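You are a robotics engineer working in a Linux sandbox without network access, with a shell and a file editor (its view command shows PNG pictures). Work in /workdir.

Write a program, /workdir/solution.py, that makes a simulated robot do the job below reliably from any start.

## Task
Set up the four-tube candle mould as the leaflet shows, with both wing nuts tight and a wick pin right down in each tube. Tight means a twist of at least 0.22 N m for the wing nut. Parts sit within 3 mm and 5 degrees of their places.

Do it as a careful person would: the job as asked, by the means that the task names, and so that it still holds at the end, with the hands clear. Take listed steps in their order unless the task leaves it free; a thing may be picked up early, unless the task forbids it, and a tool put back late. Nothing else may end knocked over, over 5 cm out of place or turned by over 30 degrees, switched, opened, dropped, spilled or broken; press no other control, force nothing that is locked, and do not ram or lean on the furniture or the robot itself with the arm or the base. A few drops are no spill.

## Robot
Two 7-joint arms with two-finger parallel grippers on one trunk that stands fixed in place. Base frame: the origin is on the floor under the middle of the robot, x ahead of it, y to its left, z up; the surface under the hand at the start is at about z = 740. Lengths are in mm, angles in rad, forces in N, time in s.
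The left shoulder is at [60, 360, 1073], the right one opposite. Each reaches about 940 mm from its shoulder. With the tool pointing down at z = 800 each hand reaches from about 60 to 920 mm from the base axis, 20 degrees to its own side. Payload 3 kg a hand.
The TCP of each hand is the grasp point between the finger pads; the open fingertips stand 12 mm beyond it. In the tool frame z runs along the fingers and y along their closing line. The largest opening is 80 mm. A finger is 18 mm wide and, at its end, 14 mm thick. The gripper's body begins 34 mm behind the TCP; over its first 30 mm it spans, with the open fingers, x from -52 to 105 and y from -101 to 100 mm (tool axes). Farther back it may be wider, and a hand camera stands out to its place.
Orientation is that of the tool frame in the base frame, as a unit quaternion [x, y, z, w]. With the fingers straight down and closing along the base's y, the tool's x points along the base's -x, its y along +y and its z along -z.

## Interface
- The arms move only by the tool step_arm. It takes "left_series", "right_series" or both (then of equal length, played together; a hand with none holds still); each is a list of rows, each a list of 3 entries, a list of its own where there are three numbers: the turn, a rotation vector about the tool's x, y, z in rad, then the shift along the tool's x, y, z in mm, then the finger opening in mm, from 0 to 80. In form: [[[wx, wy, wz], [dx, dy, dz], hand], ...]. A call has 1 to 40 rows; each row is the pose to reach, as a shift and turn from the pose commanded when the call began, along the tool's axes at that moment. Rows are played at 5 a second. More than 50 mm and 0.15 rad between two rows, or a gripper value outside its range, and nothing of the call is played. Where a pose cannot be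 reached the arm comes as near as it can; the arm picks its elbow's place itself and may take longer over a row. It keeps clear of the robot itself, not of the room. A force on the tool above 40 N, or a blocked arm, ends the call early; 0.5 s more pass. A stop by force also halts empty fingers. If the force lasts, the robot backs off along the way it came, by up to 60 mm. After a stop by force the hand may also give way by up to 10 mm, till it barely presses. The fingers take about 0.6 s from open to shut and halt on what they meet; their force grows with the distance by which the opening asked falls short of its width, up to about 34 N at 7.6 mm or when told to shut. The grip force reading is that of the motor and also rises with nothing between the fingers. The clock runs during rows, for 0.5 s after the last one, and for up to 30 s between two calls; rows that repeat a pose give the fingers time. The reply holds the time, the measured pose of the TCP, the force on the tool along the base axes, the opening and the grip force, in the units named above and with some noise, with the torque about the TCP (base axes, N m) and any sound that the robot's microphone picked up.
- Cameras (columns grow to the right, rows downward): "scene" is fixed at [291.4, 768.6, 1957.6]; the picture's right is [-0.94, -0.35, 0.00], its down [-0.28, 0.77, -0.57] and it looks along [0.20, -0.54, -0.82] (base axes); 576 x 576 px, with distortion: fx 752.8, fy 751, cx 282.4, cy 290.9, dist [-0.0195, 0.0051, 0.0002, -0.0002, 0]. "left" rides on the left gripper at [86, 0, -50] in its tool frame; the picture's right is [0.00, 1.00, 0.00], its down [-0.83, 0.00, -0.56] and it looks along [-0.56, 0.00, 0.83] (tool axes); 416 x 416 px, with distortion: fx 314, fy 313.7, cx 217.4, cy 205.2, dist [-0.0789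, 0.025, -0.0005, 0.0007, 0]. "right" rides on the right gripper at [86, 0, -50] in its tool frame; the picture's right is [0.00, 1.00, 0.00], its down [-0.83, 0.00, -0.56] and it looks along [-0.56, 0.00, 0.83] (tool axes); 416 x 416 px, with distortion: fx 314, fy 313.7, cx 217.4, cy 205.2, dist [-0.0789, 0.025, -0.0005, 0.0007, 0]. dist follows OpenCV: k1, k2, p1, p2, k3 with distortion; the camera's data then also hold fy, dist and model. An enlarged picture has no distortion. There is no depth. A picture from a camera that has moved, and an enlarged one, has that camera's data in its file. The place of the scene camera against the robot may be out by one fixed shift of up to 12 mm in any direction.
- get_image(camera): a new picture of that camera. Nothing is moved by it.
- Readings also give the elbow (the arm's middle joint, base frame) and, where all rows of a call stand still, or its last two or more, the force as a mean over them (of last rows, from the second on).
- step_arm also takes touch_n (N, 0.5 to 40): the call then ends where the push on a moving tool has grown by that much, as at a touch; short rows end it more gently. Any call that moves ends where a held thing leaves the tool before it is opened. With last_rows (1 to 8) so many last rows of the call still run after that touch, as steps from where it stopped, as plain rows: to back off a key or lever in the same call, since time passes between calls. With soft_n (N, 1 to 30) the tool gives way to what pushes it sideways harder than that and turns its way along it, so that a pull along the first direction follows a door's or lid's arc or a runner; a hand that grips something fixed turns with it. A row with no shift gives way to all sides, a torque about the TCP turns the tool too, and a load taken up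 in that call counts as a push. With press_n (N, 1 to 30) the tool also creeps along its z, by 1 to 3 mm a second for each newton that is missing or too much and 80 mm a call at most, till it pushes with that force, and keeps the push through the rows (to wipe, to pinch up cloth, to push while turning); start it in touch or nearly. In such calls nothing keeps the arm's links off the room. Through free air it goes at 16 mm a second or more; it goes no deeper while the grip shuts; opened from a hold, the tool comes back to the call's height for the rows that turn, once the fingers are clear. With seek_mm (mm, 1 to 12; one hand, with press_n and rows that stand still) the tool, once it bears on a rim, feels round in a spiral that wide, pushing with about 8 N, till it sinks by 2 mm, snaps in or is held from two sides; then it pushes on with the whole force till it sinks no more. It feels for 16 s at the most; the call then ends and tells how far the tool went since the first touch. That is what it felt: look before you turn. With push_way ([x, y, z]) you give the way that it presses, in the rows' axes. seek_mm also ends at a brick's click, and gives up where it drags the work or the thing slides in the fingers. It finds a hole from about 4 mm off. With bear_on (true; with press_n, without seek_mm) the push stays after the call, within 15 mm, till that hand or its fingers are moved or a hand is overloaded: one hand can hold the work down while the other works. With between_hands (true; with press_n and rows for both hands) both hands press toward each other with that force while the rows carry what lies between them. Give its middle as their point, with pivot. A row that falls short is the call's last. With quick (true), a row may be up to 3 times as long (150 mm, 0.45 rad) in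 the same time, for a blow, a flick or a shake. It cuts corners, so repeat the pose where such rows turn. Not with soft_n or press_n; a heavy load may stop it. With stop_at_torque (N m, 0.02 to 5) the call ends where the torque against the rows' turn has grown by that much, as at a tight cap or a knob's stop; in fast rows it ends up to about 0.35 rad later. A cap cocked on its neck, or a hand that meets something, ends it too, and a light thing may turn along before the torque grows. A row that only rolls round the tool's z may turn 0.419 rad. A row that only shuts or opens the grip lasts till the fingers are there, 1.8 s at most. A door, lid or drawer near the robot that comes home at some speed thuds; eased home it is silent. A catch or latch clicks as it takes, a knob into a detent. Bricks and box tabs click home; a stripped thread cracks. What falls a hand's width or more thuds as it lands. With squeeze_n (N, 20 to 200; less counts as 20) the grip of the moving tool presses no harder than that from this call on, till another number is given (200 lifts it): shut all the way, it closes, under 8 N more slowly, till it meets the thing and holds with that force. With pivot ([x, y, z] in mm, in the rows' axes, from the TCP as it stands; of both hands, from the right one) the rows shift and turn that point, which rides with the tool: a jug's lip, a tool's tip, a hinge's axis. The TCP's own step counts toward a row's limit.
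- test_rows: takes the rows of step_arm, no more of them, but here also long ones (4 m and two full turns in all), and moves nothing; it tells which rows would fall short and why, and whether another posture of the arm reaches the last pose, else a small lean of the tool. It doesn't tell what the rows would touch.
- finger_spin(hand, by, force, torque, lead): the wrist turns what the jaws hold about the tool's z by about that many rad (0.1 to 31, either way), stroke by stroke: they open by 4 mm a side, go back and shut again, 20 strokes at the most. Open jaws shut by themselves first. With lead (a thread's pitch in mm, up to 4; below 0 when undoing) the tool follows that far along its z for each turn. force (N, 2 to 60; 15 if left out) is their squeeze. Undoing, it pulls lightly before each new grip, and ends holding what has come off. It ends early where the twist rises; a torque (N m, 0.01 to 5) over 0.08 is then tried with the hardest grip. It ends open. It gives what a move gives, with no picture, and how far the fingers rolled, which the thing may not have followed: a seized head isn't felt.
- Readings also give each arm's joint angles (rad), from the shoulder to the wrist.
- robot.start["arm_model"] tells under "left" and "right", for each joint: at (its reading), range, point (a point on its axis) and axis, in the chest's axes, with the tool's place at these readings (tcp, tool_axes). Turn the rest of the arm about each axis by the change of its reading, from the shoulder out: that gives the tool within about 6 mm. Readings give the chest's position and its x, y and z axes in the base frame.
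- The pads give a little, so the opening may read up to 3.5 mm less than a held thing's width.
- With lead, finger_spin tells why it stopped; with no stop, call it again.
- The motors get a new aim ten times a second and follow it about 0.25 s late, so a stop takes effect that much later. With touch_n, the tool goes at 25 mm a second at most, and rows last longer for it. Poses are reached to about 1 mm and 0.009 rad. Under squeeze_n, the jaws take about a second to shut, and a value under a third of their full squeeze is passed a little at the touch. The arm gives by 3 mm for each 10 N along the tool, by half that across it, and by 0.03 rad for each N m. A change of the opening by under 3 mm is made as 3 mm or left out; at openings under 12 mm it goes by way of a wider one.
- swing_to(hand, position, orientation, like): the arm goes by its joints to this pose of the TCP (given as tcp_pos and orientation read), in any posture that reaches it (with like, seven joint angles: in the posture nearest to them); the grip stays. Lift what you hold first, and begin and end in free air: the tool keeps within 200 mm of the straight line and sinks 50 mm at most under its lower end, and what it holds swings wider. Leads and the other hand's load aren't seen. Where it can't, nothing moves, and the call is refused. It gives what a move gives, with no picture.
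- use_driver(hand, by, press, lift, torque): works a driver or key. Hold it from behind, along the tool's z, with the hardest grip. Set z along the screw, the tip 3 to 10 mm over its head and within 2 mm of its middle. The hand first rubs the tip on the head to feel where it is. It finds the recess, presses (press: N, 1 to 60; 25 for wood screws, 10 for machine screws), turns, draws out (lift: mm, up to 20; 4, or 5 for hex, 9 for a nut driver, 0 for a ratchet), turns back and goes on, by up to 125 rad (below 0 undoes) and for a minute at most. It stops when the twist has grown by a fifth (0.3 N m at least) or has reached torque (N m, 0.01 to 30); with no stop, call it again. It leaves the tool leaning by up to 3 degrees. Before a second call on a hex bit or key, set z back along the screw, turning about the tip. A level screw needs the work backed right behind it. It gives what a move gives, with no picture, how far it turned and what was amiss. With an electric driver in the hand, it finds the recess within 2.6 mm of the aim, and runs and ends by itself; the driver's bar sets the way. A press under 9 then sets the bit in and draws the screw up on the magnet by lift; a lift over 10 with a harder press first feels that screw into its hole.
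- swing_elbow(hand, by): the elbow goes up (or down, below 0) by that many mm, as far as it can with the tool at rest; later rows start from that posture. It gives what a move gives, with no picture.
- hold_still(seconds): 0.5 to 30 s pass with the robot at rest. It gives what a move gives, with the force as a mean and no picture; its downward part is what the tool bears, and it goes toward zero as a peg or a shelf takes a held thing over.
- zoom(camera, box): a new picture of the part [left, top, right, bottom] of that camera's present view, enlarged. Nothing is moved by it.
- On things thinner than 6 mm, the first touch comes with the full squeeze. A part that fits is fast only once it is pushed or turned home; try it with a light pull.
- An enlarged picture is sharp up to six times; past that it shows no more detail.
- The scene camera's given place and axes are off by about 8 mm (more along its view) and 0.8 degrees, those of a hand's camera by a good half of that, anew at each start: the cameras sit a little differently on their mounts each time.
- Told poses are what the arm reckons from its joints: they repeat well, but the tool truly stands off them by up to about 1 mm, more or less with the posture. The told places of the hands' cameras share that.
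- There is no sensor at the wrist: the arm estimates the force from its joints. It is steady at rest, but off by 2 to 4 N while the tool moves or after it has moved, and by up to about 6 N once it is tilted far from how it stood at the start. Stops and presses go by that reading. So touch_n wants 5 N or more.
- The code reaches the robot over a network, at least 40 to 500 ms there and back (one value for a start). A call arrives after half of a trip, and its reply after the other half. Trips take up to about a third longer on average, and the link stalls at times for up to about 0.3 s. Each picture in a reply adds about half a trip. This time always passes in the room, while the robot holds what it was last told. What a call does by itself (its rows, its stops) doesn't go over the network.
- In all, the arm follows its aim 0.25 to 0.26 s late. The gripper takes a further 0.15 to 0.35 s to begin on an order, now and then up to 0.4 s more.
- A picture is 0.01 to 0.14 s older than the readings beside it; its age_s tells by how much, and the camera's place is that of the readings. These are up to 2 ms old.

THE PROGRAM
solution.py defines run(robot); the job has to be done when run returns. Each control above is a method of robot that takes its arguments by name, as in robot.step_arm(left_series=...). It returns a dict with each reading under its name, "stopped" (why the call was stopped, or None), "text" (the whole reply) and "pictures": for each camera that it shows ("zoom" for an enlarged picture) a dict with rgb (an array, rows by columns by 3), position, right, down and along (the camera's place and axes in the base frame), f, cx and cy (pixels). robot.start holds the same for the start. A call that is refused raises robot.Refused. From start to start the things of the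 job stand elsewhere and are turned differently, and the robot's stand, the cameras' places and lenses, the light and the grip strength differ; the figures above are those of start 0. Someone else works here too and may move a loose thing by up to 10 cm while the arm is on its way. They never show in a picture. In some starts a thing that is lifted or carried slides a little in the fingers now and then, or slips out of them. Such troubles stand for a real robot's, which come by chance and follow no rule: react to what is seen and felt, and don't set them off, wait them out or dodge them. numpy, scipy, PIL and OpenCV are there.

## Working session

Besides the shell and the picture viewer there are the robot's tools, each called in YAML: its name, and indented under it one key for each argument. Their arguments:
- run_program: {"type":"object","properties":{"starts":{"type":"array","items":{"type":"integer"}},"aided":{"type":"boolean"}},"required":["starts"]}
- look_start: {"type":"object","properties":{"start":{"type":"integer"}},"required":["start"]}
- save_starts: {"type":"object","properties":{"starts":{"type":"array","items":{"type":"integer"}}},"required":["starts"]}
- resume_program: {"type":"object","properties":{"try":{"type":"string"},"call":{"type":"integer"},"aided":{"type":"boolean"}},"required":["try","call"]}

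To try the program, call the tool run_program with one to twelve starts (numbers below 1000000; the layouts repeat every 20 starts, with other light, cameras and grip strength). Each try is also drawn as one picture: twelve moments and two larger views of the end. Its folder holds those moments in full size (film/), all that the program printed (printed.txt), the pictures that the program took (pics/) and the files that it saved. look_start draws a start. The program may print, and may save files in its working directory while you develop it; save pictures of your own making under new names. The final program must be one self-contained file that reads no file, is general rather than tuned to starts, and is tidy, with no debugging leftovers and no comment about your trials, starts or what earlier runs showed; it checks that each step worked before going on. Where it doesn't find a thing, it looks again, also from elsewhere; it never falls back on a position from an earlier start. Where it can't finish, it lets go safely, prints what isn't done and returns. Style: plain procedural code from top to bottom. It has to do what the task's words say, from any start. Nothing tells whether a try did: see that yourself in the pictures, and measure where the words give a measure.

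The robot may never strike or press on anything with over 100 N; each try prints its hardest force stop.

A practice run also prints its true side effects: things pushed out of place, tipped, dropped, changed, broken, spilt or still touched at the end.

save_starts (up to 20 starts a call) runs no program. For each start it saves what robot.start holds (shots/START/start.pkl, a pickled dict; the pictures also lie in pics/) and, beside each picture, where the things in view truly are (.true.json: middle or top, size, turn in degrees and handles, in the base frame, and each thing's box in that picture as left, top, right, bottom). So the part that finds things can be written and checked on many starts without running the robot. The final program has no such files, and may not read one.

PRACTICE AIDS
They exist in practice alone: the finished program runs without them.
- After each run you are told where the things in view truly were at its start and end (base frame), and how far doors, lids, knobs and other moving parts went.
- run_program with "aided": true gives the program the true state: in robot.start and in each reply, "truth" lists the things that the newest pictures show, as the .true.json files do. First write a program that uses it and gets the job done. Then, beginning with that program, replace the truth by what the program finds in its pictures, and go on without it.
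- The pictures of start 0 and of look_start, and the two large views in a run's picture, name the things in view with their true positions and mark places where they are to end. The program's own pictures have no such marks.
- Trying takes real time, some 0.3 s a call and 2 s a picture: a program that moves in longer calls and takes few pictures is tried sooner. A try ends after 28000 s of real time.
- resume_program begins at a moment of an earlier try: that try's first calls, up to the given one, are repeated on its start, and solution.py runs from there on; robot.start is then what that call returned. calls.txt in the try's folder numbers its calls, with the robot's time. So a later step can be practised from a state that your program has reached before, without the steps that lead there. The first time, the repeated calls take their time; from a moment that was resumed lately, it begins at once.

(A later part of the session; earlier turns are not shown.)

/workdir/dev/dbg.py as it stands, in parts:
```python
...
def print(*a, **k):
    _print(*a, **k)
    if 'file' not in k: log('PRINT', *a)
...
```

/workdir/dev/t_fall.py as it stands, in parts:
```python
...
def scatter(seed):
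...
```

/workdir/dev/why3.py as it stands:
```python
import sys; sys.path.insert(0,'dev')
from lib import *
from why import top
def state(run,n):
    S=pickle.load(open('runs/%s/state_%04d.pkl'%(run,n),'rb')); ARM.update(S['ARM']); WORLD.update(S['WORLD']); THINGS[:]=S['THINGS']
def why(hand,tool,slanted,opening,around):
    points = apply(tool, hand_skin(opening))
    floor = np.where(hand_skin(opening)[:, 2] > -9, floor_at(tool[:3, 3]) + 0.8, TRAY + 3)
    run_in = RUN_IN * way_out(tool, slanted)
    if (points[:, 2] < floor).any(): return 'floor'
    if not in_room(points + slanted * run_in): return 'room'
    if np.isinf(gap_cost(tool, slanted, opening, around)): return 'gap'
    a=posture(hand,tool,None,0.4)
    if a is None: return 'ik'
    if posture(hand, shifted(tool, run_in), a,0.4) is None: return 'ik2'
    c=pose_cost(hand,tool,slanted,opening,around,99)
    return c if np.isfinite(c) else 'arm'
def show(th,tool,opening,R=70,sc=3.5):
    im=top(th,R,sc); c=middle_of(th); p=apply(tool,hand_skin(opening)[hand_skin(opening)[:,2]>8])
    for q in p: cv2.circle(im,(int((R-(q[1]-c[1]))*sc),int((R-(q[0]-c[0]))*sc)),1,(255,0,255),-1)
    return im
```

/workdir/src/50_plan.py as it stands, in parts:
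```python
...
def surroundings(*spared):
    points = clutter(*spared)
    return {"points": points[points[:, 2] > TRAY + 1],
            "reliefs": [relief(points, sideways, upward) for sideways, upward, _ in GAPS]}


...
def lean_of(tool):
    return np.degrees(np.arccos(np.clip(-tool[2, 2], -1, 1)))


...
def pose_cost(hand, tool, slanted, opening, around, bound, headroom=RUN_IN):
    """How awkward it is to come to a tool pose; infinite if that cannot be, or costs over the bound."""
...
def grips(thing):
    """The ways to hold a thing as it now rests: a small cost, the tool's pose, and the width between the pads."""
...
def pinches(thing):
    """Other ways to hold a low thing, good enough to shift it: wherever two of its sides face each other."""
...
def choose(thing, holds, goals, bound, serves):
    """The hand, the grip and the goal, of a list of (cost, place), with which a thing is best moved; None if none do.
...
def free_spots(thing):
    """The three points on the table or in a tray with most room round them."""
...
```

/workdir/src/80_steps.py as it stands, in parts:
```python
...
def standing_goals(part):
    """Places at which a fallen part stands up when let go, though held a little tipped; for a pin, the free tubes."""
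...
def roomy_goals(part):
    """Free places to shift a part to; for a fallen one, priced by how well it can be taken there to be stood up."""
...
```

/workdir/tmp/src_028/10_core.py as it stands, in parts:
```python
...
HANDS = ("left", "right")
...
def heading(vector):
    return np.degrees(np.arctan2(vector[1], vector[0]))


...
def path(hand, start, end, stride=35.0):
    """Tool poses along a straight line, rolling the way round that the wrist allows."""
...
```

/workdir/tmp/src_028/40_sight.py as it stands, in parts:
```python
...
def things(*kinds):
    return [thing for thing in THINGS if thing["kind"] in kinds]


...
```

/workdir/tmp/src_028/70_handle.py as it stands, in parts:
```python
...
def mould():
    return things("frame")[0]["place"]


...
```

View /workdir/tmp/a.png

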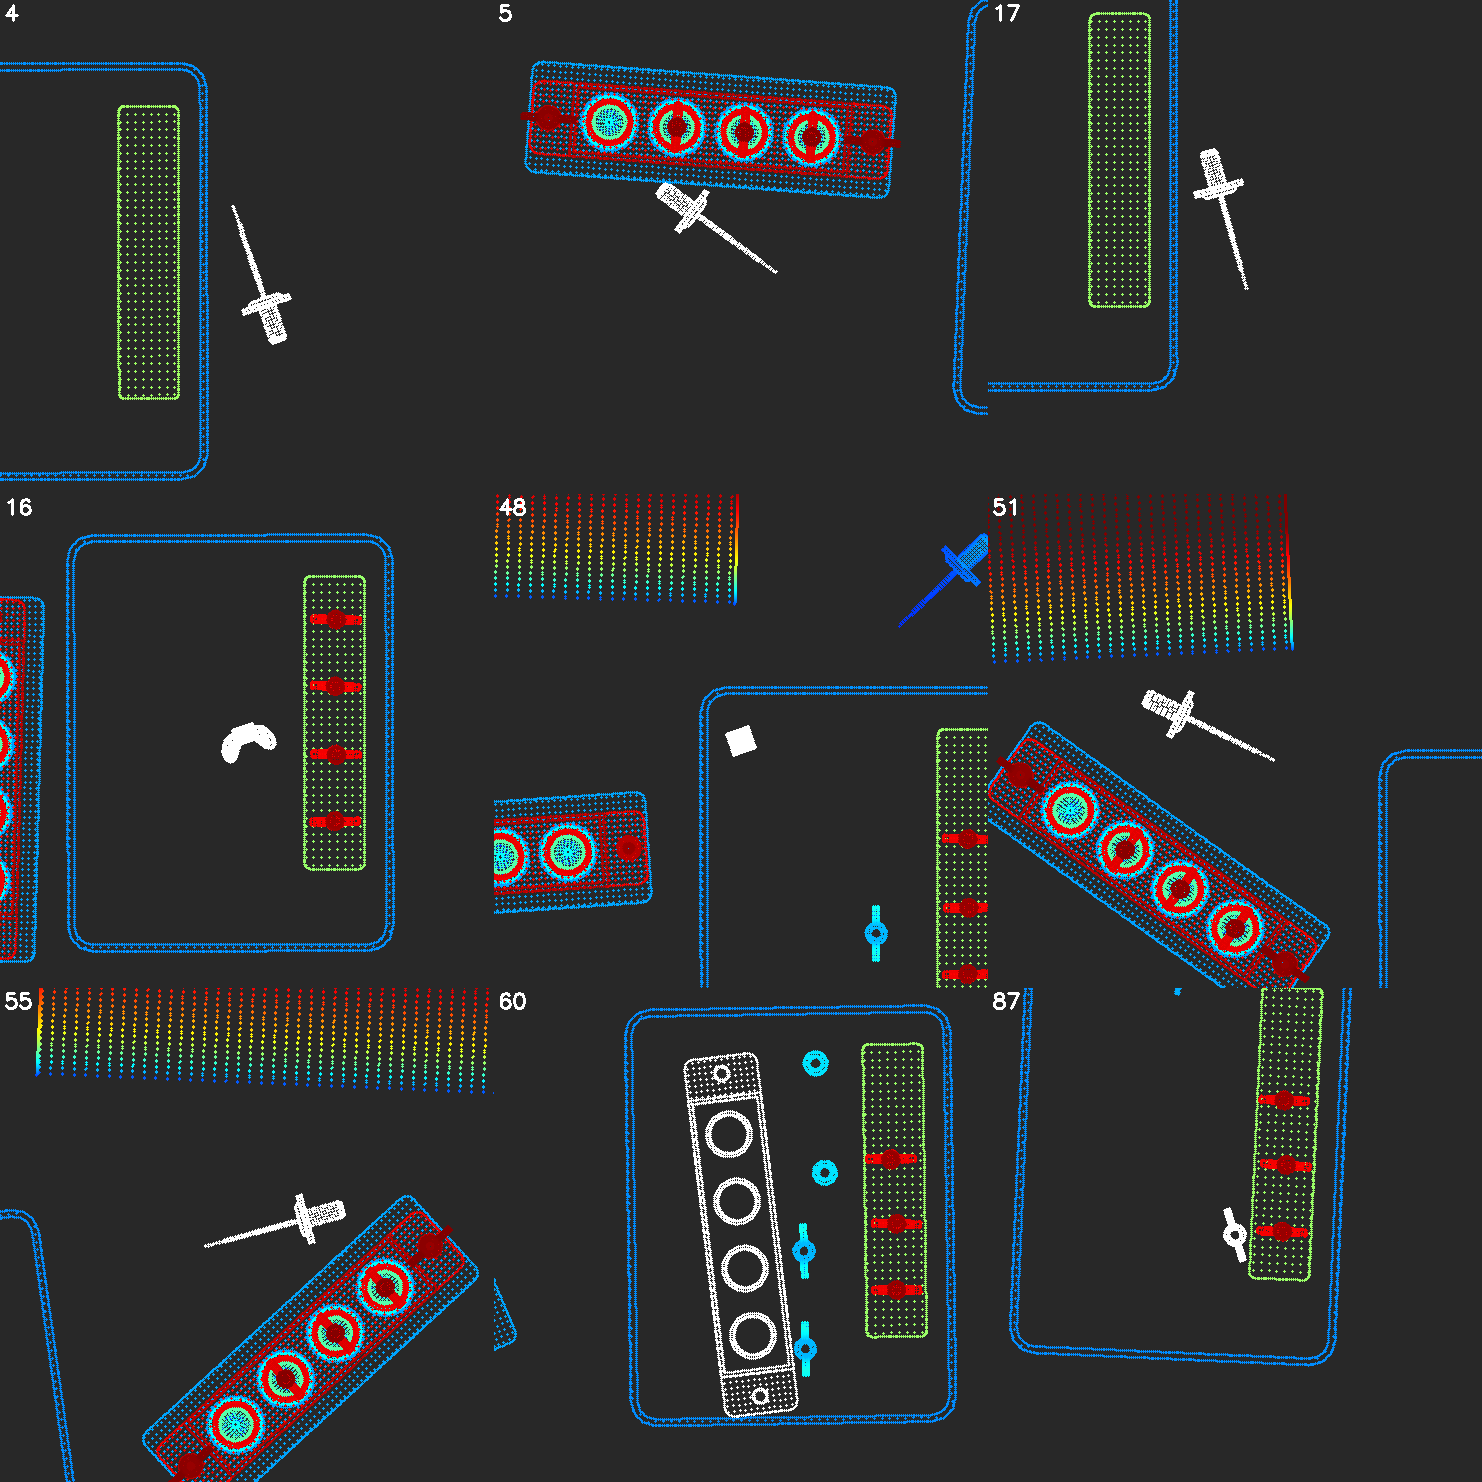

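```bash
cd /workdir && tail -n +89 tmp/fall1.txt; pkill -f t_fall; cat > /tmp/t.py <<'EOF'
import sys; sys.path.insert(0,'dev')
from t_fall import *
import why3,collections
for seed in (16,48):
    th,kind,x,tip=scatter(seed)
    print('frame',mould()[:3,3],heading(mould()[:3,0]),'block',things('block')[0]['place'][:3,3])
    for k in range(2):
        G=roomy_goals(th); print(np.array(free_spots(th)).tolist(), [(round(c,1),g[:2,3].astype(int).tolist(),round(heading(g[:3,2]))) for c,g in sorted(G,key=lambda e:e[0])[:6]])
        P=choose(th,grips(th)+pinches(th),G,35,lambda *a:True); th['place']=P['goal']; print('->',P['goal'][:3,3],heading(P['goal'][:3,2]),P['cost'])
    around=surroundings(th); G=standing_goals(th); print(len(G),np.array(free_spots(th)).tolist())
    for e,tool,w in grips(th):
        for h in HANDS:
            c=pose_cost(h,tool,True,round(w)+14,around,30)
            if c<8 and tool[:3,2]@th['place'][:3,2]<-.3:
                grip=np.linalg.inv(th['place'])@tool
                C=collections.Counter(r if isinstance(r,str) else 'ok' for r in (why3.why(h,g@grip,False,round(w)+8,around) for _,g in G))
                print(h,'%.1f'%c,'lean %.0f'%lean_of(tool),dict(C))
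EOF
export OMP_NUM_THREADS=1 OPENBLAS_NUM_THREADS=1; python3 /tmp/t.py | sed 's/np.float64//g' | cut -c1-330
```

```text
89 nut 0 [ 615 -267] 28s ~nuR5.8/23P4 nuR0.2/0
frame [479.83 -82.78 739.93] 178.4429774385579 block [ 522.79 -352.6   742.88]
[[524.0, -226.0, 744.0], [454.0, -222.0, 744.0], [594.0, -224.0, 744.0]] [((6.8), [442, -222], 0), ((6.8), [442, -222], 0), ((6.9), [445, -209], -60), ((6.9), [445, -209], -60), ((8.4), [465, -222], 180), ((8.4), [465, -222], 180)]
-> [ 450.81 -233.98  751.99] 78.87154663172545 28.147795036794165
[[450.0, -222.0, 744.0], [520.0, -224.0, 744.0], [590.0, -224.0, 744.0]] [((4.1), [441, -209], -60), ((4.1), [441, -209], -60), ((6.5), [438, -222], 0), ((6.5), [438, -222], 0), ((8.2), [461, -222], 180), ((8.2), [461, -222], 180)]
-> [ 441.88 -209.87  751.99] -60.00000000000001 6.376151622209925
324 [[442.0, -222.0, 744.0], [512.0, -224.0, 744.0], [582.0, -226.0, 744.0]]
right 4.1 lean 24 {'floor': 324}
frame [485.8   31.18 740.  ] 93.86393371956815 block [ 473.03 -354.18  743.21]
[[566.0, -224.0, 744.0], [494.0, -222.0, 744.0], [388.0, -208.0, 744.0]] [((2.2), [558, -228], 30), ((2.2), [558, -228], 30), ((2.3), [565, -232], 90), ((2.3), [566, -232], 90), ((2.3), [570, -231], 120), ((2.3), [570, -231], 120)]
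-> [ 565.99 -215.5   752.99] -90.0 5.496244415372274
[[566.0, -224.0, 744.0], [496.0, -222.0, 744.0], [388.0, -208.0, 744.0]] [((2.2), [558, -228], 30), ((2.2), [558, -228], 30), ((2.3), [565, -232], 90), ((2.3), [566, -232], 90), ((2.3), [570, -231], 120), ((2.3), [570, -231], 120)]
-> [ 565.99 -215.5   752.99] -90.0 2.7223905033423823
324 [[566.0, -224.0, 744.0], [496.0, -222.0, 744.0], [388.0, -208.0, 744.0]]
right 2.3 lean 24 {'floor': 324}
right 2.3 lean 24 {'floor': 324}
```

```bash
cd /workdir && ls && wc -l src/*.py && cat src/80_steps.py
```

```text
__pycache__
dev
layouts.txt
pics
runs
shots
solution.py
src
start0
tmp
  276 src/10_core.py
   76 src/20_calibrate.py
  146 src/30_parts.py
  187 src/40_sight.py
  156 src/45_search.py
  372 src/50_plan.py
  101 src/60_look.py
  244 src/70_handle.py
  121 src/75_nuts.py
   77 src/80_steps.py
   96 src/90_run.py
 1852 total


# ---------------------------------------------------------------- what to move next

def seat_of(kind, x):
    return pose([x, 0, SEATS[kind][0]], rot_z(90 if kind == "pin" else 0))


def seated(kind, x):
    """The parts of a kind that sit in the mould at this place along it: one or none."""
    return [part for part in things(kind) if "seat" in part and abs(part["seat"][0, 3] - x) < 5]


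def at_mould(part):
    return (np.abs(apply(np.linalg.inv(mould()), middle_of(part))[:2]) < SHAPES["frame"]["box"][1, :2]).all()


def tipped(part, degrees):
    """The attitude of a fallen part when its axis is turned to so many degrees from upright."""
    return turn([1, 0, 0], degrees) @ rot_z(-roll_of(part))


def standing_goals(part):
    """Places at which a fallen part stands up when let go, though held a little tipped; for a pin, the free tubes."""
    if part["kind"] == "pin":
        return [(rise / 5, shifted(place, rise * UP)) for x in SLOTS if not seated("pin", x)
                for rise in (3, 12) for place in spun(mould() @ seat_of("pin", x), 15)]
    tips = (0,) if part["kind"] == "tube" else (0, 10, -10, 18, -18, 24, -24, 29, -29)
    return resting_goals(part, [(abs(tip) / 4, tipped(part, tip)) for tip in tips])


def roomy_goals(part):
    """Free places to shift a part to; for a fallen one, priced by how well it can be taken there to be stood up."""
    if upright(part):
        return [] if part["kind"] == "pin" else resting_goals(part, [(0.0, part["place"][:3, :3])])
    around, goals, slope = surroundings(part), [], part["place"][2, 2]
    tips = (118, -118) if part["kind"] == "former" and slope < -0.7 else (90, -90)
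    attitudes = [(0.0, tipped(part, tip)) for tip in tips] + [(2 + 15 * abs(slope), part["place"][:3, :3])]
    for price, place in resting_goals(part, attitudes):
        ease = 12.0
        for _, tool, width in grips(dict(part, place=place)):
            if tool[:3, 2] @ place[:3, 2] < -0.35:
                ease = min([ease] + [pose_cost(hand, tool, True, round(width) + 14, around, ease) for hand in HANDS])
        goals.append((price + ease, place))
    return goals


def next_move(kind, x):
    """The plan for the next move toward filling a seat: into it if that can be, else to a handier place."""
    def seat_goals(_):
        return [(0.0, place) for place in spun(mould() @ seat_of(kind, x), 180 if kind in ("trough", "pin") else 15)]

    def serves(hand, grip):
        starts_nut = kind == "nut" and goals_for is seat_goals
        return not starts_nut or best_sweep([hand], part, seat_of(kind, x), grip, FIRST_TURN + 15)[0]

    loose = [part for part in things(*HOLDS) if "seat" not in part]
    wanted = [part for part in loose if part["kind"] == kind]
    wanted = [part for part in wanted if at_mould(part)] or wanted
    standing, fallen = ([part for part in wanted if upright(part) == state] for state in (True, False))
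    gaps = [(min(np.linalg.norm(skin_of(part) - middle_of(other), axis=1).min() for other in wanted), part)
            for part in loose if wanted and part["kind"] not in (kind, "trough") and not part.get("moves")]
    beside = [part for gap, part in sorted(gaps, key=lambda entry: entry[0]) if gap < 110]
    choices = [(standing * (kind != "pin"), seat_goals, 12), (fallen, standing_goals, 22), (fallen, roomy_goals, 35),
               (standing, seat_goals, 12), (standing, roomy_goals, 18), (standing, seat_goals, 45),
               (fallen, standing_goals, 45), (wanted, roomy_goals, 60)] + [([part], roomy_goals, 60) for part in beside]
    for parts, goals_for, bound in choices:
        plan = None
        for part in parts:
            if goals_for is not roomy_goals or part.get("moves", 0) < 4:
                holds = grips(part) + (pinches(part) if goals_for is roomy_goals else [])
                plan = choose(part, holds, goals_for(part), plan["cost"] if plan else bound, serves) or plan
        if plan:
            return dict(plan, seat=np.linalg.inv(mould()) @ plan["goal"] if goals_for is seat_goals else None)
    for part in wanted:
        forget(part)
    raise Trouble("no %s can be brought to its seat" % kind)
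```

```bash
cd /workdir && cat src/50_plan.py
```

```text
# ---------------------------------------------------------------- keeping clear

CORNER, CELL, CELLS = np.array([0.0, -900.0]), 2.0, (650, 900)
# Sideways and upward gaps to look for, and what it costs to do without each.
GAPS = ((2.5, 0.5, np.inf), (4.5, 1.0, 6.0), (6.0, 1.5, 2.5), (8.5, 2.0, 1.2), (12.0, 3.0, 0.6))
ASIDE = np.array([650.0, 0.0, 1000.0])
RUN_IN = 90.0
UPPER_ARM_UPRIGHT = np.array([0.0, 0.0, 0.0, 2.05, 0.0, 1.09, 0.0])
# About how far the hand moves for a radian of each joint.
LEVERS = np.array([300, 400, 300, 400, 150, 200, 110])
PARK = {hand: pose([330, 350 * SIDE[hand], 1330], tool_down(0)) for hand in HANDS}


def box_skin(low, high, spacing):
    grid = np.stack(np.meshgrid(*(np.linspace(a, b, int((b - a) / spacing) + 2) for a, b in zip(low, high))), -1)
    grid = grid.reshape(-1, 3)
    return grid[(np.isclose(grid, low) | np.isclose(grid, high)).any(1)]


def hand_skin(opening):
    """Points on the hand and on the arm's last link, in the tool frame, the fingertips first."""
    if opening not in HAND_SKINS:
        skins = [box_skin(low, high, 3.5 if k < 4 else 6.0) for k, (low, high) in enumerate(hand_boxes(opening))]
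        skins += [box_skin((-32, -92, -158), (32, 92, -102), 8.0)]
        skins += [ring(46 if z > -160 else 58, z, 6.0)[0] for z in range(-102, -300, -7)]
        HAND_SKINS[opening] = np.concatenate(skins)
    return HAND_SKINS[opening]


def arm_skin(hand, angles):
    """Points round the wrist and the forearm."""
    _, axes, joints = forward(hand, angles)
    ball = unit(box_skin((-1, -1, -1), (1, 1, 1), 0.3))
    middles = [(joints[5] + side * axes[5], 70) for side in (-45, 0, 45)]
    middles += [(joints[5] + share * (joints[3] - joints[5]), 110) for share in (0.25, 0.5, 0.75, 1.0)]
    return np.concatenate([middle + radius * ball for middle, radius in middles])


def cells_of(points):
    row, column = (np.clip((points[:, k] - CORNER[k]) / CELL + 0.5, 0, CELLS[k] - 1).astype(int) for k in (0, 1))
    return row * CELLS[1] + column


def relief(points, sideways, upward):
    """The heights under which nothing may come that is to keep these gaps to the points."""
    heights = np.zeros(CELLS, np.float32)
    np.maximum.at(heights.ravel(), cells_of(points), (points[:, 2] + upward).astype(np.float32))
    span = np.arange(-int(sideways / CELL), int(sideways / CELL) + 1) * CELL
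    return cv2.dilate(heights, (np.hypot(span, span[:, None]) <= sideways + 0.4).astype(np.uint8))


def clear_of(heights, points):
    return (points[:, 2] > heights.take(cells_of(points))).all()


def clutter(*spared):
    """Points on all things but the spared ones."""
    return np.concatenate([apply(thing["place"], SHAPES[thing["kind"]][part]) for part in ("skin", "edges")
                           for thing in THINGS if not any(thing is each for each in spared)])


def surroundings(*spared):
    points = clutter(*spared)
    return {"points": points[points[:, 2] > TRAY + 1],
            "reliefs": [relief(points, sideways, upward) for sideways, upward, _ in GAPS]}


def side_wall():
    return min([-530] + [tray["place"][1, 3] - 255 for tray in things("right tray")])


def in_room(points):
    """Whether points stay off the side wall, the back wall and the shelf over the table's back."""
    x, y, z = points.T
    return (y > side_wall()).all() and (x < 1000).all() and not ((x > 680) & (z > 1400)).any()


def floor_at(point):
    for tray in things("left tray", "right tray"):
        if (np.abs(apply(np.linalg.inv(tray["place"]), point)[:2]) < SHAPES[tray["kind"]]["box"][1, :2]).all():
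            return TRAY
    return TABLE


def lean_of(tool):
    return np.degrees(np.arccos(np.clip(-tool[2, 2], -1, 1)))


def gap_cost(tool, slanted, opening, around):
    """What it costs that the hand passes close to things, coming from straight above or along its fingers."""
    if slanted:
        if (opening, "reliefs") not in HAND_SKINS:
            HAND_SKINS[opening, "reliefs"] = [relief(hand_skin(opening) + ASIDE, *gaps[:2]) for gaps in GAPS]
        reliefs, points = HAND_SKINS[opening, "reliefs"], apply(np.linalg.inv(tool), around["points"]) + ASIDE
    else:
        reliefs, points = around["reliefs"], apply(tool, hand_skin(opening))
    close = points[points[:, 2] <= reliefs[-1].take(cells_of(points))]
    return sum(price for heights, (_, _, price) in zip(reliefs, GAPS) if not clear_of(heights, close))


def way_out(tool, slanted):
    return -tool[:3, 2] if slanted else UP


def pose_cost(hand, tool, slanted, opening, around, bound, headroom=RUN_IN):
    """How awkward it is to come to a tool pose; infinite if that cannot be, or costs over the bound."""
    cost = lean_of(tool) / 20 + 8 * abs(tool[2, 1]) + slanted
    cost += sum(2.0 for other, failed in FAILED_POSES if other == hand and alike(tool, failed, 20, 25))
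    cost += max(200 - np.linalg.norm((tool - PARK[OTHER[hand]])[:2, 3]), 0) / 10
    if cost >= bound or abs(tool_yaw(hand, tool) - middle_yaw(hand, tool)) > 157:
        return np.inf
    points = apply(tool, hand_skin(opening))
    floor = np.where(hand_skin(opening)[:, 2] > -9, floor_at(tool[:3, 3]) + 0.8, TRAY + 3)
    run_in = (RUN_IN if slanted else headroom) * way_out(tool, slanted)
    if (points[:, 2] < floor).any() or not in_room(points + slanted * run_in):
        return np.inf
    cost += gap_cost(tool, slanted, opening, around)
    limits = np.array(WORLD["arm_model"][hand]["range"])
    for swivel, price in ((0.0, 0.0), (0.4, 3.0)):
        angles = posture(hand, tool, None, swivel) if cost + price < bound else None
        raised = None if angles is None else posture(hand, shifted(tool, run_in), angles, swivel)
        spare = np.zeros(7) if raised is None else np.abs(np.array([angles, raised])[..., None] - limits).min((0, 2))
        if spare[6] > 0.1:
            break
    else:
        return np.inf
    arm = arm_skin(hand, angles)
    if spare[3] < 0.09 or not (clear_of(around["reliefs"][-1], arm) and in_room(arm) and arm[:, 2].min() > TRAY + 25):
        return np.inf
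    price += 2 * max(1.1 - angles[3], 0) + 8 * max(0.3 - abs(angles[5]), 0) + 3 * abs(angles[2] * np.sin(angles[1]))
    return cost + price + 3 * np.maximum(0.45 - spare, 0).sum() + 0.15 * abs(angles[6])


def postures_along(stops, stride):
    """Sets of joint angles that lead from the first stop through the others, the hand moving a stride at each."""
    return [angles for first, last in zip(stops, stops[1:])
            for angles in np.linspace(first, last, int(np.abs(last - first) @ LEVERS / stride) + 2)[1:]]


def way_is_free(hand, stops, heights, skin):
    """Whether the arm, and points in the tool frame, stay above a relief on a swing through sets of joint angles."""
    outmost = np.concatenate([arm_skin(hand, ARM[hand]["angles"]), apply(ARM[hand]["pose"], skin)])[:, 1].min()
    leeway = [0, max(side_wall() + 8 - outmost, 0), 0]
    for k, angles in enumerate(stops[:1] + postures_along(stops, 12)):
        points = np.concatenate([apply(forward(hand, angles)[0], skin)] + ([] if k % 3 else [arm_skin(hand, angles)]))
        if not (clear_of(heights, points) and in_room(points + leeway) and points[:, 2].min() > TRAY + 20):
            return False
    return True


def route(hand, target):
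    """Sets of joint angles by which to swing from over the hand's place to over a pose; None if there is no way.

    The way is as low as is safe. Its detour has the upper arm upright, where a shoulder that has wound round can be
    turned back without moving the hand.
    """
    start, held = ARM[hand]["pose"], ARM[hand]["held"]
    skin = np.concatenate([hand_skin(60)] + ([apply(np.linalg.inv(start), skin_of(held))] if held else []))
    for gap, detour in ((25, False), (25, True), (12, False), (12, True)):
        heights, ends = relief(clutter(held), gap, gap), [ARM[hand]["angles"], None]
        for level in np.arange(min(start[2, 3], target[2, 3]), 1200, 20):
            tools = [shifted(tool, max(level - tool[2, 3], 0) * UP) for tool in (start, target)]
            raised = [any_posture(hand, tool, near) for tool, near in zip(tools, ends)]
            ends = [lower if angles is None else angles for angles, lower in zip(raised, ends)]
            if ends[1] is None:
                return None
            wound = np.clip(ends[0][2], -2.7, 2.7) * np.array([-1, 0, 1, 0, 0, 0, 0])
            vias = detour * ([UPPER_ARM_UPRIGHT + wound] * int(abs(wound[2]) > 0.6) + [UPPER_ARM_UPRIGHT])
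            if way_is_free(hand, [ends[0], *vias, ends[1]], heights, skin):
                return [ends[0], *vias, ends[1]]
    return None


def go(robot, hand, *targets, stride=30.0):
    """Go through tool poses in free air, and make sure of getting there."""
    stopped = move(robot, hand, *targets, stride=stride, rest=2)
    if not stopped and not is_at(hand, targets[-1], 6):
        stopped = move(robot, hand, targets[-1], stride=stride, rest=2)
    if stopped or not is_at(hand, targets[-1], 6):
        raise Trouble("the %s hand did not get through (%s)" % (hand, stopped or "out of reach"))


def swing(robot, hand, angles):
    """Go to a posture by the joints; if the robot will not, lead the tool along the same way."""
    tool = forward(hand, angles)[0]
    try:
        reply = note(robot.swing_to(hand=hand, position=tool[:3, 3].tolist(), like=angles.tolist(),
                                    orientation=Rotation.from_matrix(tool[:3, :3]).as_quat().tolist()))
        if reply["stopped"]:
            raise Trouble("the %s arm did not get through (%s)" % (hand, reply["stopped"]))
    except robot.Refused:
        go(robot, hand, *(forward(hand, each)[0] for each in postures_along([ARM[hand]["angles"], angles], 80)))


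def travel(robot, hand, target, opening=None):
    """With the other hand out of the way, take one up, over all things and down to a pose, setting its fingers."""
    if target is not PARK[hand]:
        park(robot, OTHER[hand])
    for _ in range(5):
        stops = route(hand, target)
        if not stops or is_at(hand, forward(hand, stops[0])[0], 8):
            break
        go(robot, hand, forward(hand, stops[0])[0])
        stops = None
    if not stops:
        raise Trouble("no free way for the %s hand" % hand)
    if opening not in (None, ARM[hand]["grip"]):
        fingers(robot, hand, opening)
    for angles in postures_along(stops, 600):
        swing(robot, hand, angles)
    go(robot, hand, target)


def park(robot, hand):
    if not is_at(hand, PARK[hand], 20):
        travel(robot, hand, PARK[hand])


# ---------------------------------------------------------------- choosing grips

# Each part's holds: its width between the fingers, the height of the point to hold it by, the tool's yaw against it,
# how far the tool may stay beside and behind that point, and how far it may lean against the part's axis.
HOLDS = {"former": [(29.3, 23, 90, (0,), (9.5,), 12), (40.0, 14, 90, (0,), (6.5, 8.5), 180)],
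         "tube": [(34.0, 98, 90, (0,), (0.0, 5.0), 180)],
         "trough": [(56.0, 14, 0, (0, -15, 15, -30, 30), (0.0, 4.0), 180)],
         "spacer": [(18.0, 10, 90, (0, -3, 3, -5.5, 5.5), (4.0, 6.5), 180)],
         "nut": [(41.2, 16, 90, (0, -3.5, 3.5, -5.5, 5.5), (1.0, 5.0, 7.5), 180)],
         "pin": [(13.0, 23, 90, (0, -3.5, 3.5, -5.5, 5.5), (6.5, 8.0), 180)]}
# How much wider than a part the fingers may come down, and what each costs.
OPENINGS = ((14, 0.0), (8, 1.0), (5, 3.0))
TURNED = ("former", "tube", "spacer")
ACROSS_WINGS = np.array([[0.84, 0, -0.54], [0.84, 0, 0.54]])
PITCHES = (0, 6, -6, 12, -12, 21, -21, 32)
PITCHES_LYING = (-45, -48, -52, -58, -66, -76, -90, 66, 69, 73, 80, 90, 100)


def upright(thing):
    return thing["place"][2, 2] > 0.95


def roll_of(thing):
    """By how much a lying thing has to be turned about its own axis for its x axis to be level."""
    return np.degrees(np.arctan(-thing["place"][2, 0] / (thing["place"][2, 1] + 1e-9)))


def down_to_wing(tool):
    """A grip on a fallen nut's tips moved so that the fingers' lowest edge is at the wing that rests on the floor."""
    side = 1 if tool[2, 0] < 0 else -1
    edge = apply(tool, [2 * side, 0, 0])
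    edge[2] = max(floor_at(edge) + 0.9, tool[2, 3] - 9)
    return shifted(tool, edge - apply(tool, [9 * side, 0, 12]))


def grips(thing):
    """The ways to hold a thing as it now rests: a small cost, the tool's pose, and the width between the pads."""
    kind, place, found = thing["kind"], thing["place"], []
    pitches, spin = PITCHES, 0.0
    if place[2, 2] < -0.7:
        pitches = [wrap(180 + pitch) for pitch in PITCHES + (-32, 45)]
    elif not upright(thing):
        pitches, spin = PITCHES_LYING, roll_of(thing)
    for width, height, yaw, asides, gaps, lean in HOLDS[kind]:
        centres = [place @ pose([0, 0, height], tool_down(yaw + spin + angle, pitch))
                   for pitch in pitches if abs(pitch) <= lean
                   for angle in range(0, 360, 15 if kind in TURNED and not spin else 180)]
        if kind == "nut" and spin:
            return [(0.0, down_to_wing(centre), width) for centre in centres if abs(spin) < 23]
        found += [(0.4 * k + 0.15 * min(abs(aside), 6), centre @ pose([aside, 0, -gap]), width)
                  for centre in centres for aside in asides for k, gap in enumerate(gaps)]
    return found


def pinches(thing):
    """Other ways to hold a low thing, good enough to shift it: wherever two of its sides face each other."""
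    points = apply(thing["place"], np.concatenate([SHAPES[thing["kind"]][part] for part in ("skin", "edges")]))
    middle, found = skin_of(thing).mean(0), []
    levels = np.arange(floor_at(middle) + 1.5, points[:, 2].max() - 2.5, 2.0)
    axes = np.r_[np.eye(3), ACROSS_WINGS] if thing["kind"] == "nut" else np.eye(3)
    yaws = [heading(axis) + 90 for axis in axes @ thing["place"][:3, :3].T if abs(axis[2]) < 0.4]
    if thing["kind"] in TURNED:
        axis = thing["place"][:3, 2]
        yaws = range(0, 180, 15) if abs(axis[2]) > 0.9 else (heading(axis), heading(axis) + 90)
    for yaw, pitch in [(yaw, pitch) for yaw in yaws for pitch in (0, 12, -12, 24, -24) if len(levels) < 20]:
        rotation = tool_down(yaw, pitch)
        x, y, z = ((points - middle) @ rotation).T
        for aside, level in [(aside, level) for aside in np.arange(x.min() - 4, x.max() + 4, 3.0) for level in levels]:
            reach = (level - middle[2] + 9 * abs(rotation[2, 0]) - aside * rotation[2, 0]) / rotation[2, 2]
            between, swept = ((np.abs(x - aside) < 9 + margin) & (z < reach + margin) for margin in (-2.0, 1.5))
            if between.sum() < 8 or np.ptp(y[swept]) > np.ptp(y[between]) + 0.6:
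                continue
            low, high = y[between].min(), y[between].max()
            pads = [np.c_[x, z][between & touching] for touching in (y < low + 0.5, y > high - 0.5)]
            skew = np.linalg.norm(pads[0][:, None] - pads[1], axis=-1).min() / (high - low + 4)
            if skew < 0.3 and 2.5 < high - low < 60:
                tool = pose(middle + rotation @ [aside, (low + high) / 2, reach - 12], rotation)
                depth = reach - max(pad[:, 1].min() for pad in pads)
                off_knob = thing["kind"] == "pin" and abs(high - low - 13) > 2
                cost = 1 + 8 * skew + np.hypot(aside, (low + high) / 2) / 25 + 12 / depth + 4 * off_knob
                found += [(cost, tool @ pose([0, 0, 0], rot_z(flip)), round(high - low)) for flip in (0, 180)]
    return sorted(found, key=lambda entry: entry[0])


def spun(place, step):
    return [place @ pose([0, 0, 0], rot_z(angle)) for angle in range(0, 360, step)]


def choose(thing, holds, goals, bound, serves):
    """The hand, the grip and the goal, of a list of (cost, place), with which a thing is best moved; None if none do.

    serves tells whether a hand with a grip, given in the thing's frame, can do what has to follow.
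    """
    if not goals:
        return None
    around, best, placings = surroundings(thing), None, {}
    slants = (False,) if thing["kind"] == "pin" and upright(thing) else (False, True)
    rooms = [RUN_IN + 80 * (thing["kind"] == "pin" and place[2, 2] > 0.8) for place in (thing["place"], goals[0][1])]
    for hand in sorted(HANDS, key=lambda hand: -SIDE[hand] * thing["place"][1, 3]):
        crossing = max(-SIDE[hand] * thing["place"][1, 3], 0) / 40
        for extra, tool, width in holds:
            grip = np.linalg.inv(thing["place"]) @ tool
            ends = np.array([goal for _, goal in goals]) @ grip
            keys = [(hand, width, end.tobytes()) for end in np.round(ends, 2) + 0.0]
            for slanted, (spare, tight) in [(slanted, entry) for slanted in slants for entry in OPENINGS]:
                least = min(price + placings.get(key, 0.0) for (price, _), key in zip(goals, keys))
                opening, cost = max(round(width) + spare, 12), crossing + extra + tight
                cost += pose_cost(hand, tool, slanted, opening, around, bound - cost - least, rooms[0])
                for (price, goal), end, key in zip(goals, ends, keys):
                    if key not in placings and cost + price + lean_of(end) / 20 < bound:
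                        placings[key] = pose_cost(hand, end, False, round(width) + 8, around, bound - price, rooms[1])
                    if cost + price + placings.get(key, np.inf) < bound and not serves(hand, grip):
                        placings.update(dict.fromkeys(keys, np.inf))
                    if cost + price + placings.get(key, np.inf) < bound:
                        bound = cost + price + placings[key]
                        best = {"cost": bound, "thing": thing, "hand": hand, "tool": tool, "width": width,
                                "opening": opening, "slanted": slanted, "goal": goal, "end": end}
    return best


def free_spots(thing):
    """The three points on the table or in a tray with most room round them."""
    heights = relief(clutter(thing), 0, 0)
    table = np.zeros(CELLS, np.uint8)
    feet = np.concatenate([skin_of(each) for each in things("left tray", "right tray", "frame", "leaflet")])
    rows, columns = np.unravel_index(cells_of(feet[feet[:, 2] < TABLE + 20]), CELLS)
    cv2.fillConvexPoly(table, cv2.convexHull(np.c_[columns, rows].astype(np.int32)), 1)
    near, tall = (CELL * cv2.distanceTransform(free.astype(np.uint8), cv2.DIST_L2, 5)
                  for free in ((heights < TRAY + 2) & (table > 0), heights < TABLE + 55))
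    points = CORNER + CELL * np.stack(np.indices(CELLS), -1)
    room = near - np.abs(SHAPES[thing["kind"]]["box"][:, :2]).max()
    worth = np.minimum(room, 20 + SHAPES[thing["kind"]]["box"][1, 2]) + 0.3 * np.minimum(tall, 130)
    worth -= np.linalg.norm(points - thing["place"][:2, 3], axis=-1) / 15
    worth[room < 10], spots = -np.inf, []
    while len(spots) < 3 and np.isfinite(worth.max()):
        spot = points[np.unravel_index(worth.argmax(), CELLS)]
        worth[np.linalg.norm(points - spot, axis=-1) < 70] = -np.inf
        spots.append(np.r_[spot, floor_at(np.r_[spot, TABLE])])
    return spots


def resting_goals(thing, attitudes):
    """Free places at which to put a part down in any of these (cost, rotation), at any yaw, with their costs."""
    goals, heights = [], relief(clutter(thing), 9, 0)
    attitudes = [(cost, rot_z(yaw) @ rotation) for cost, rotation in attitudes for yaw in range(0, 360, 30)]
    for rank, spot in enumerate(free_spots(thing)):
        for cost, rotation in attitudes:
            points = SHAPES[thing["kind"]]["edges"] @ rotation.T
            goal = pose(spot - [*(points.min(0) + points.max(0))[:2] / 2, points[:, 2].min()], rotation)
            if clear_of(heights, (points + goal[:3, 3]) * [1, 1, 0] + (spot[2] + 1) * UP):
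                goals.append((cost + 0.3 * rank, goal))
    return goals
```

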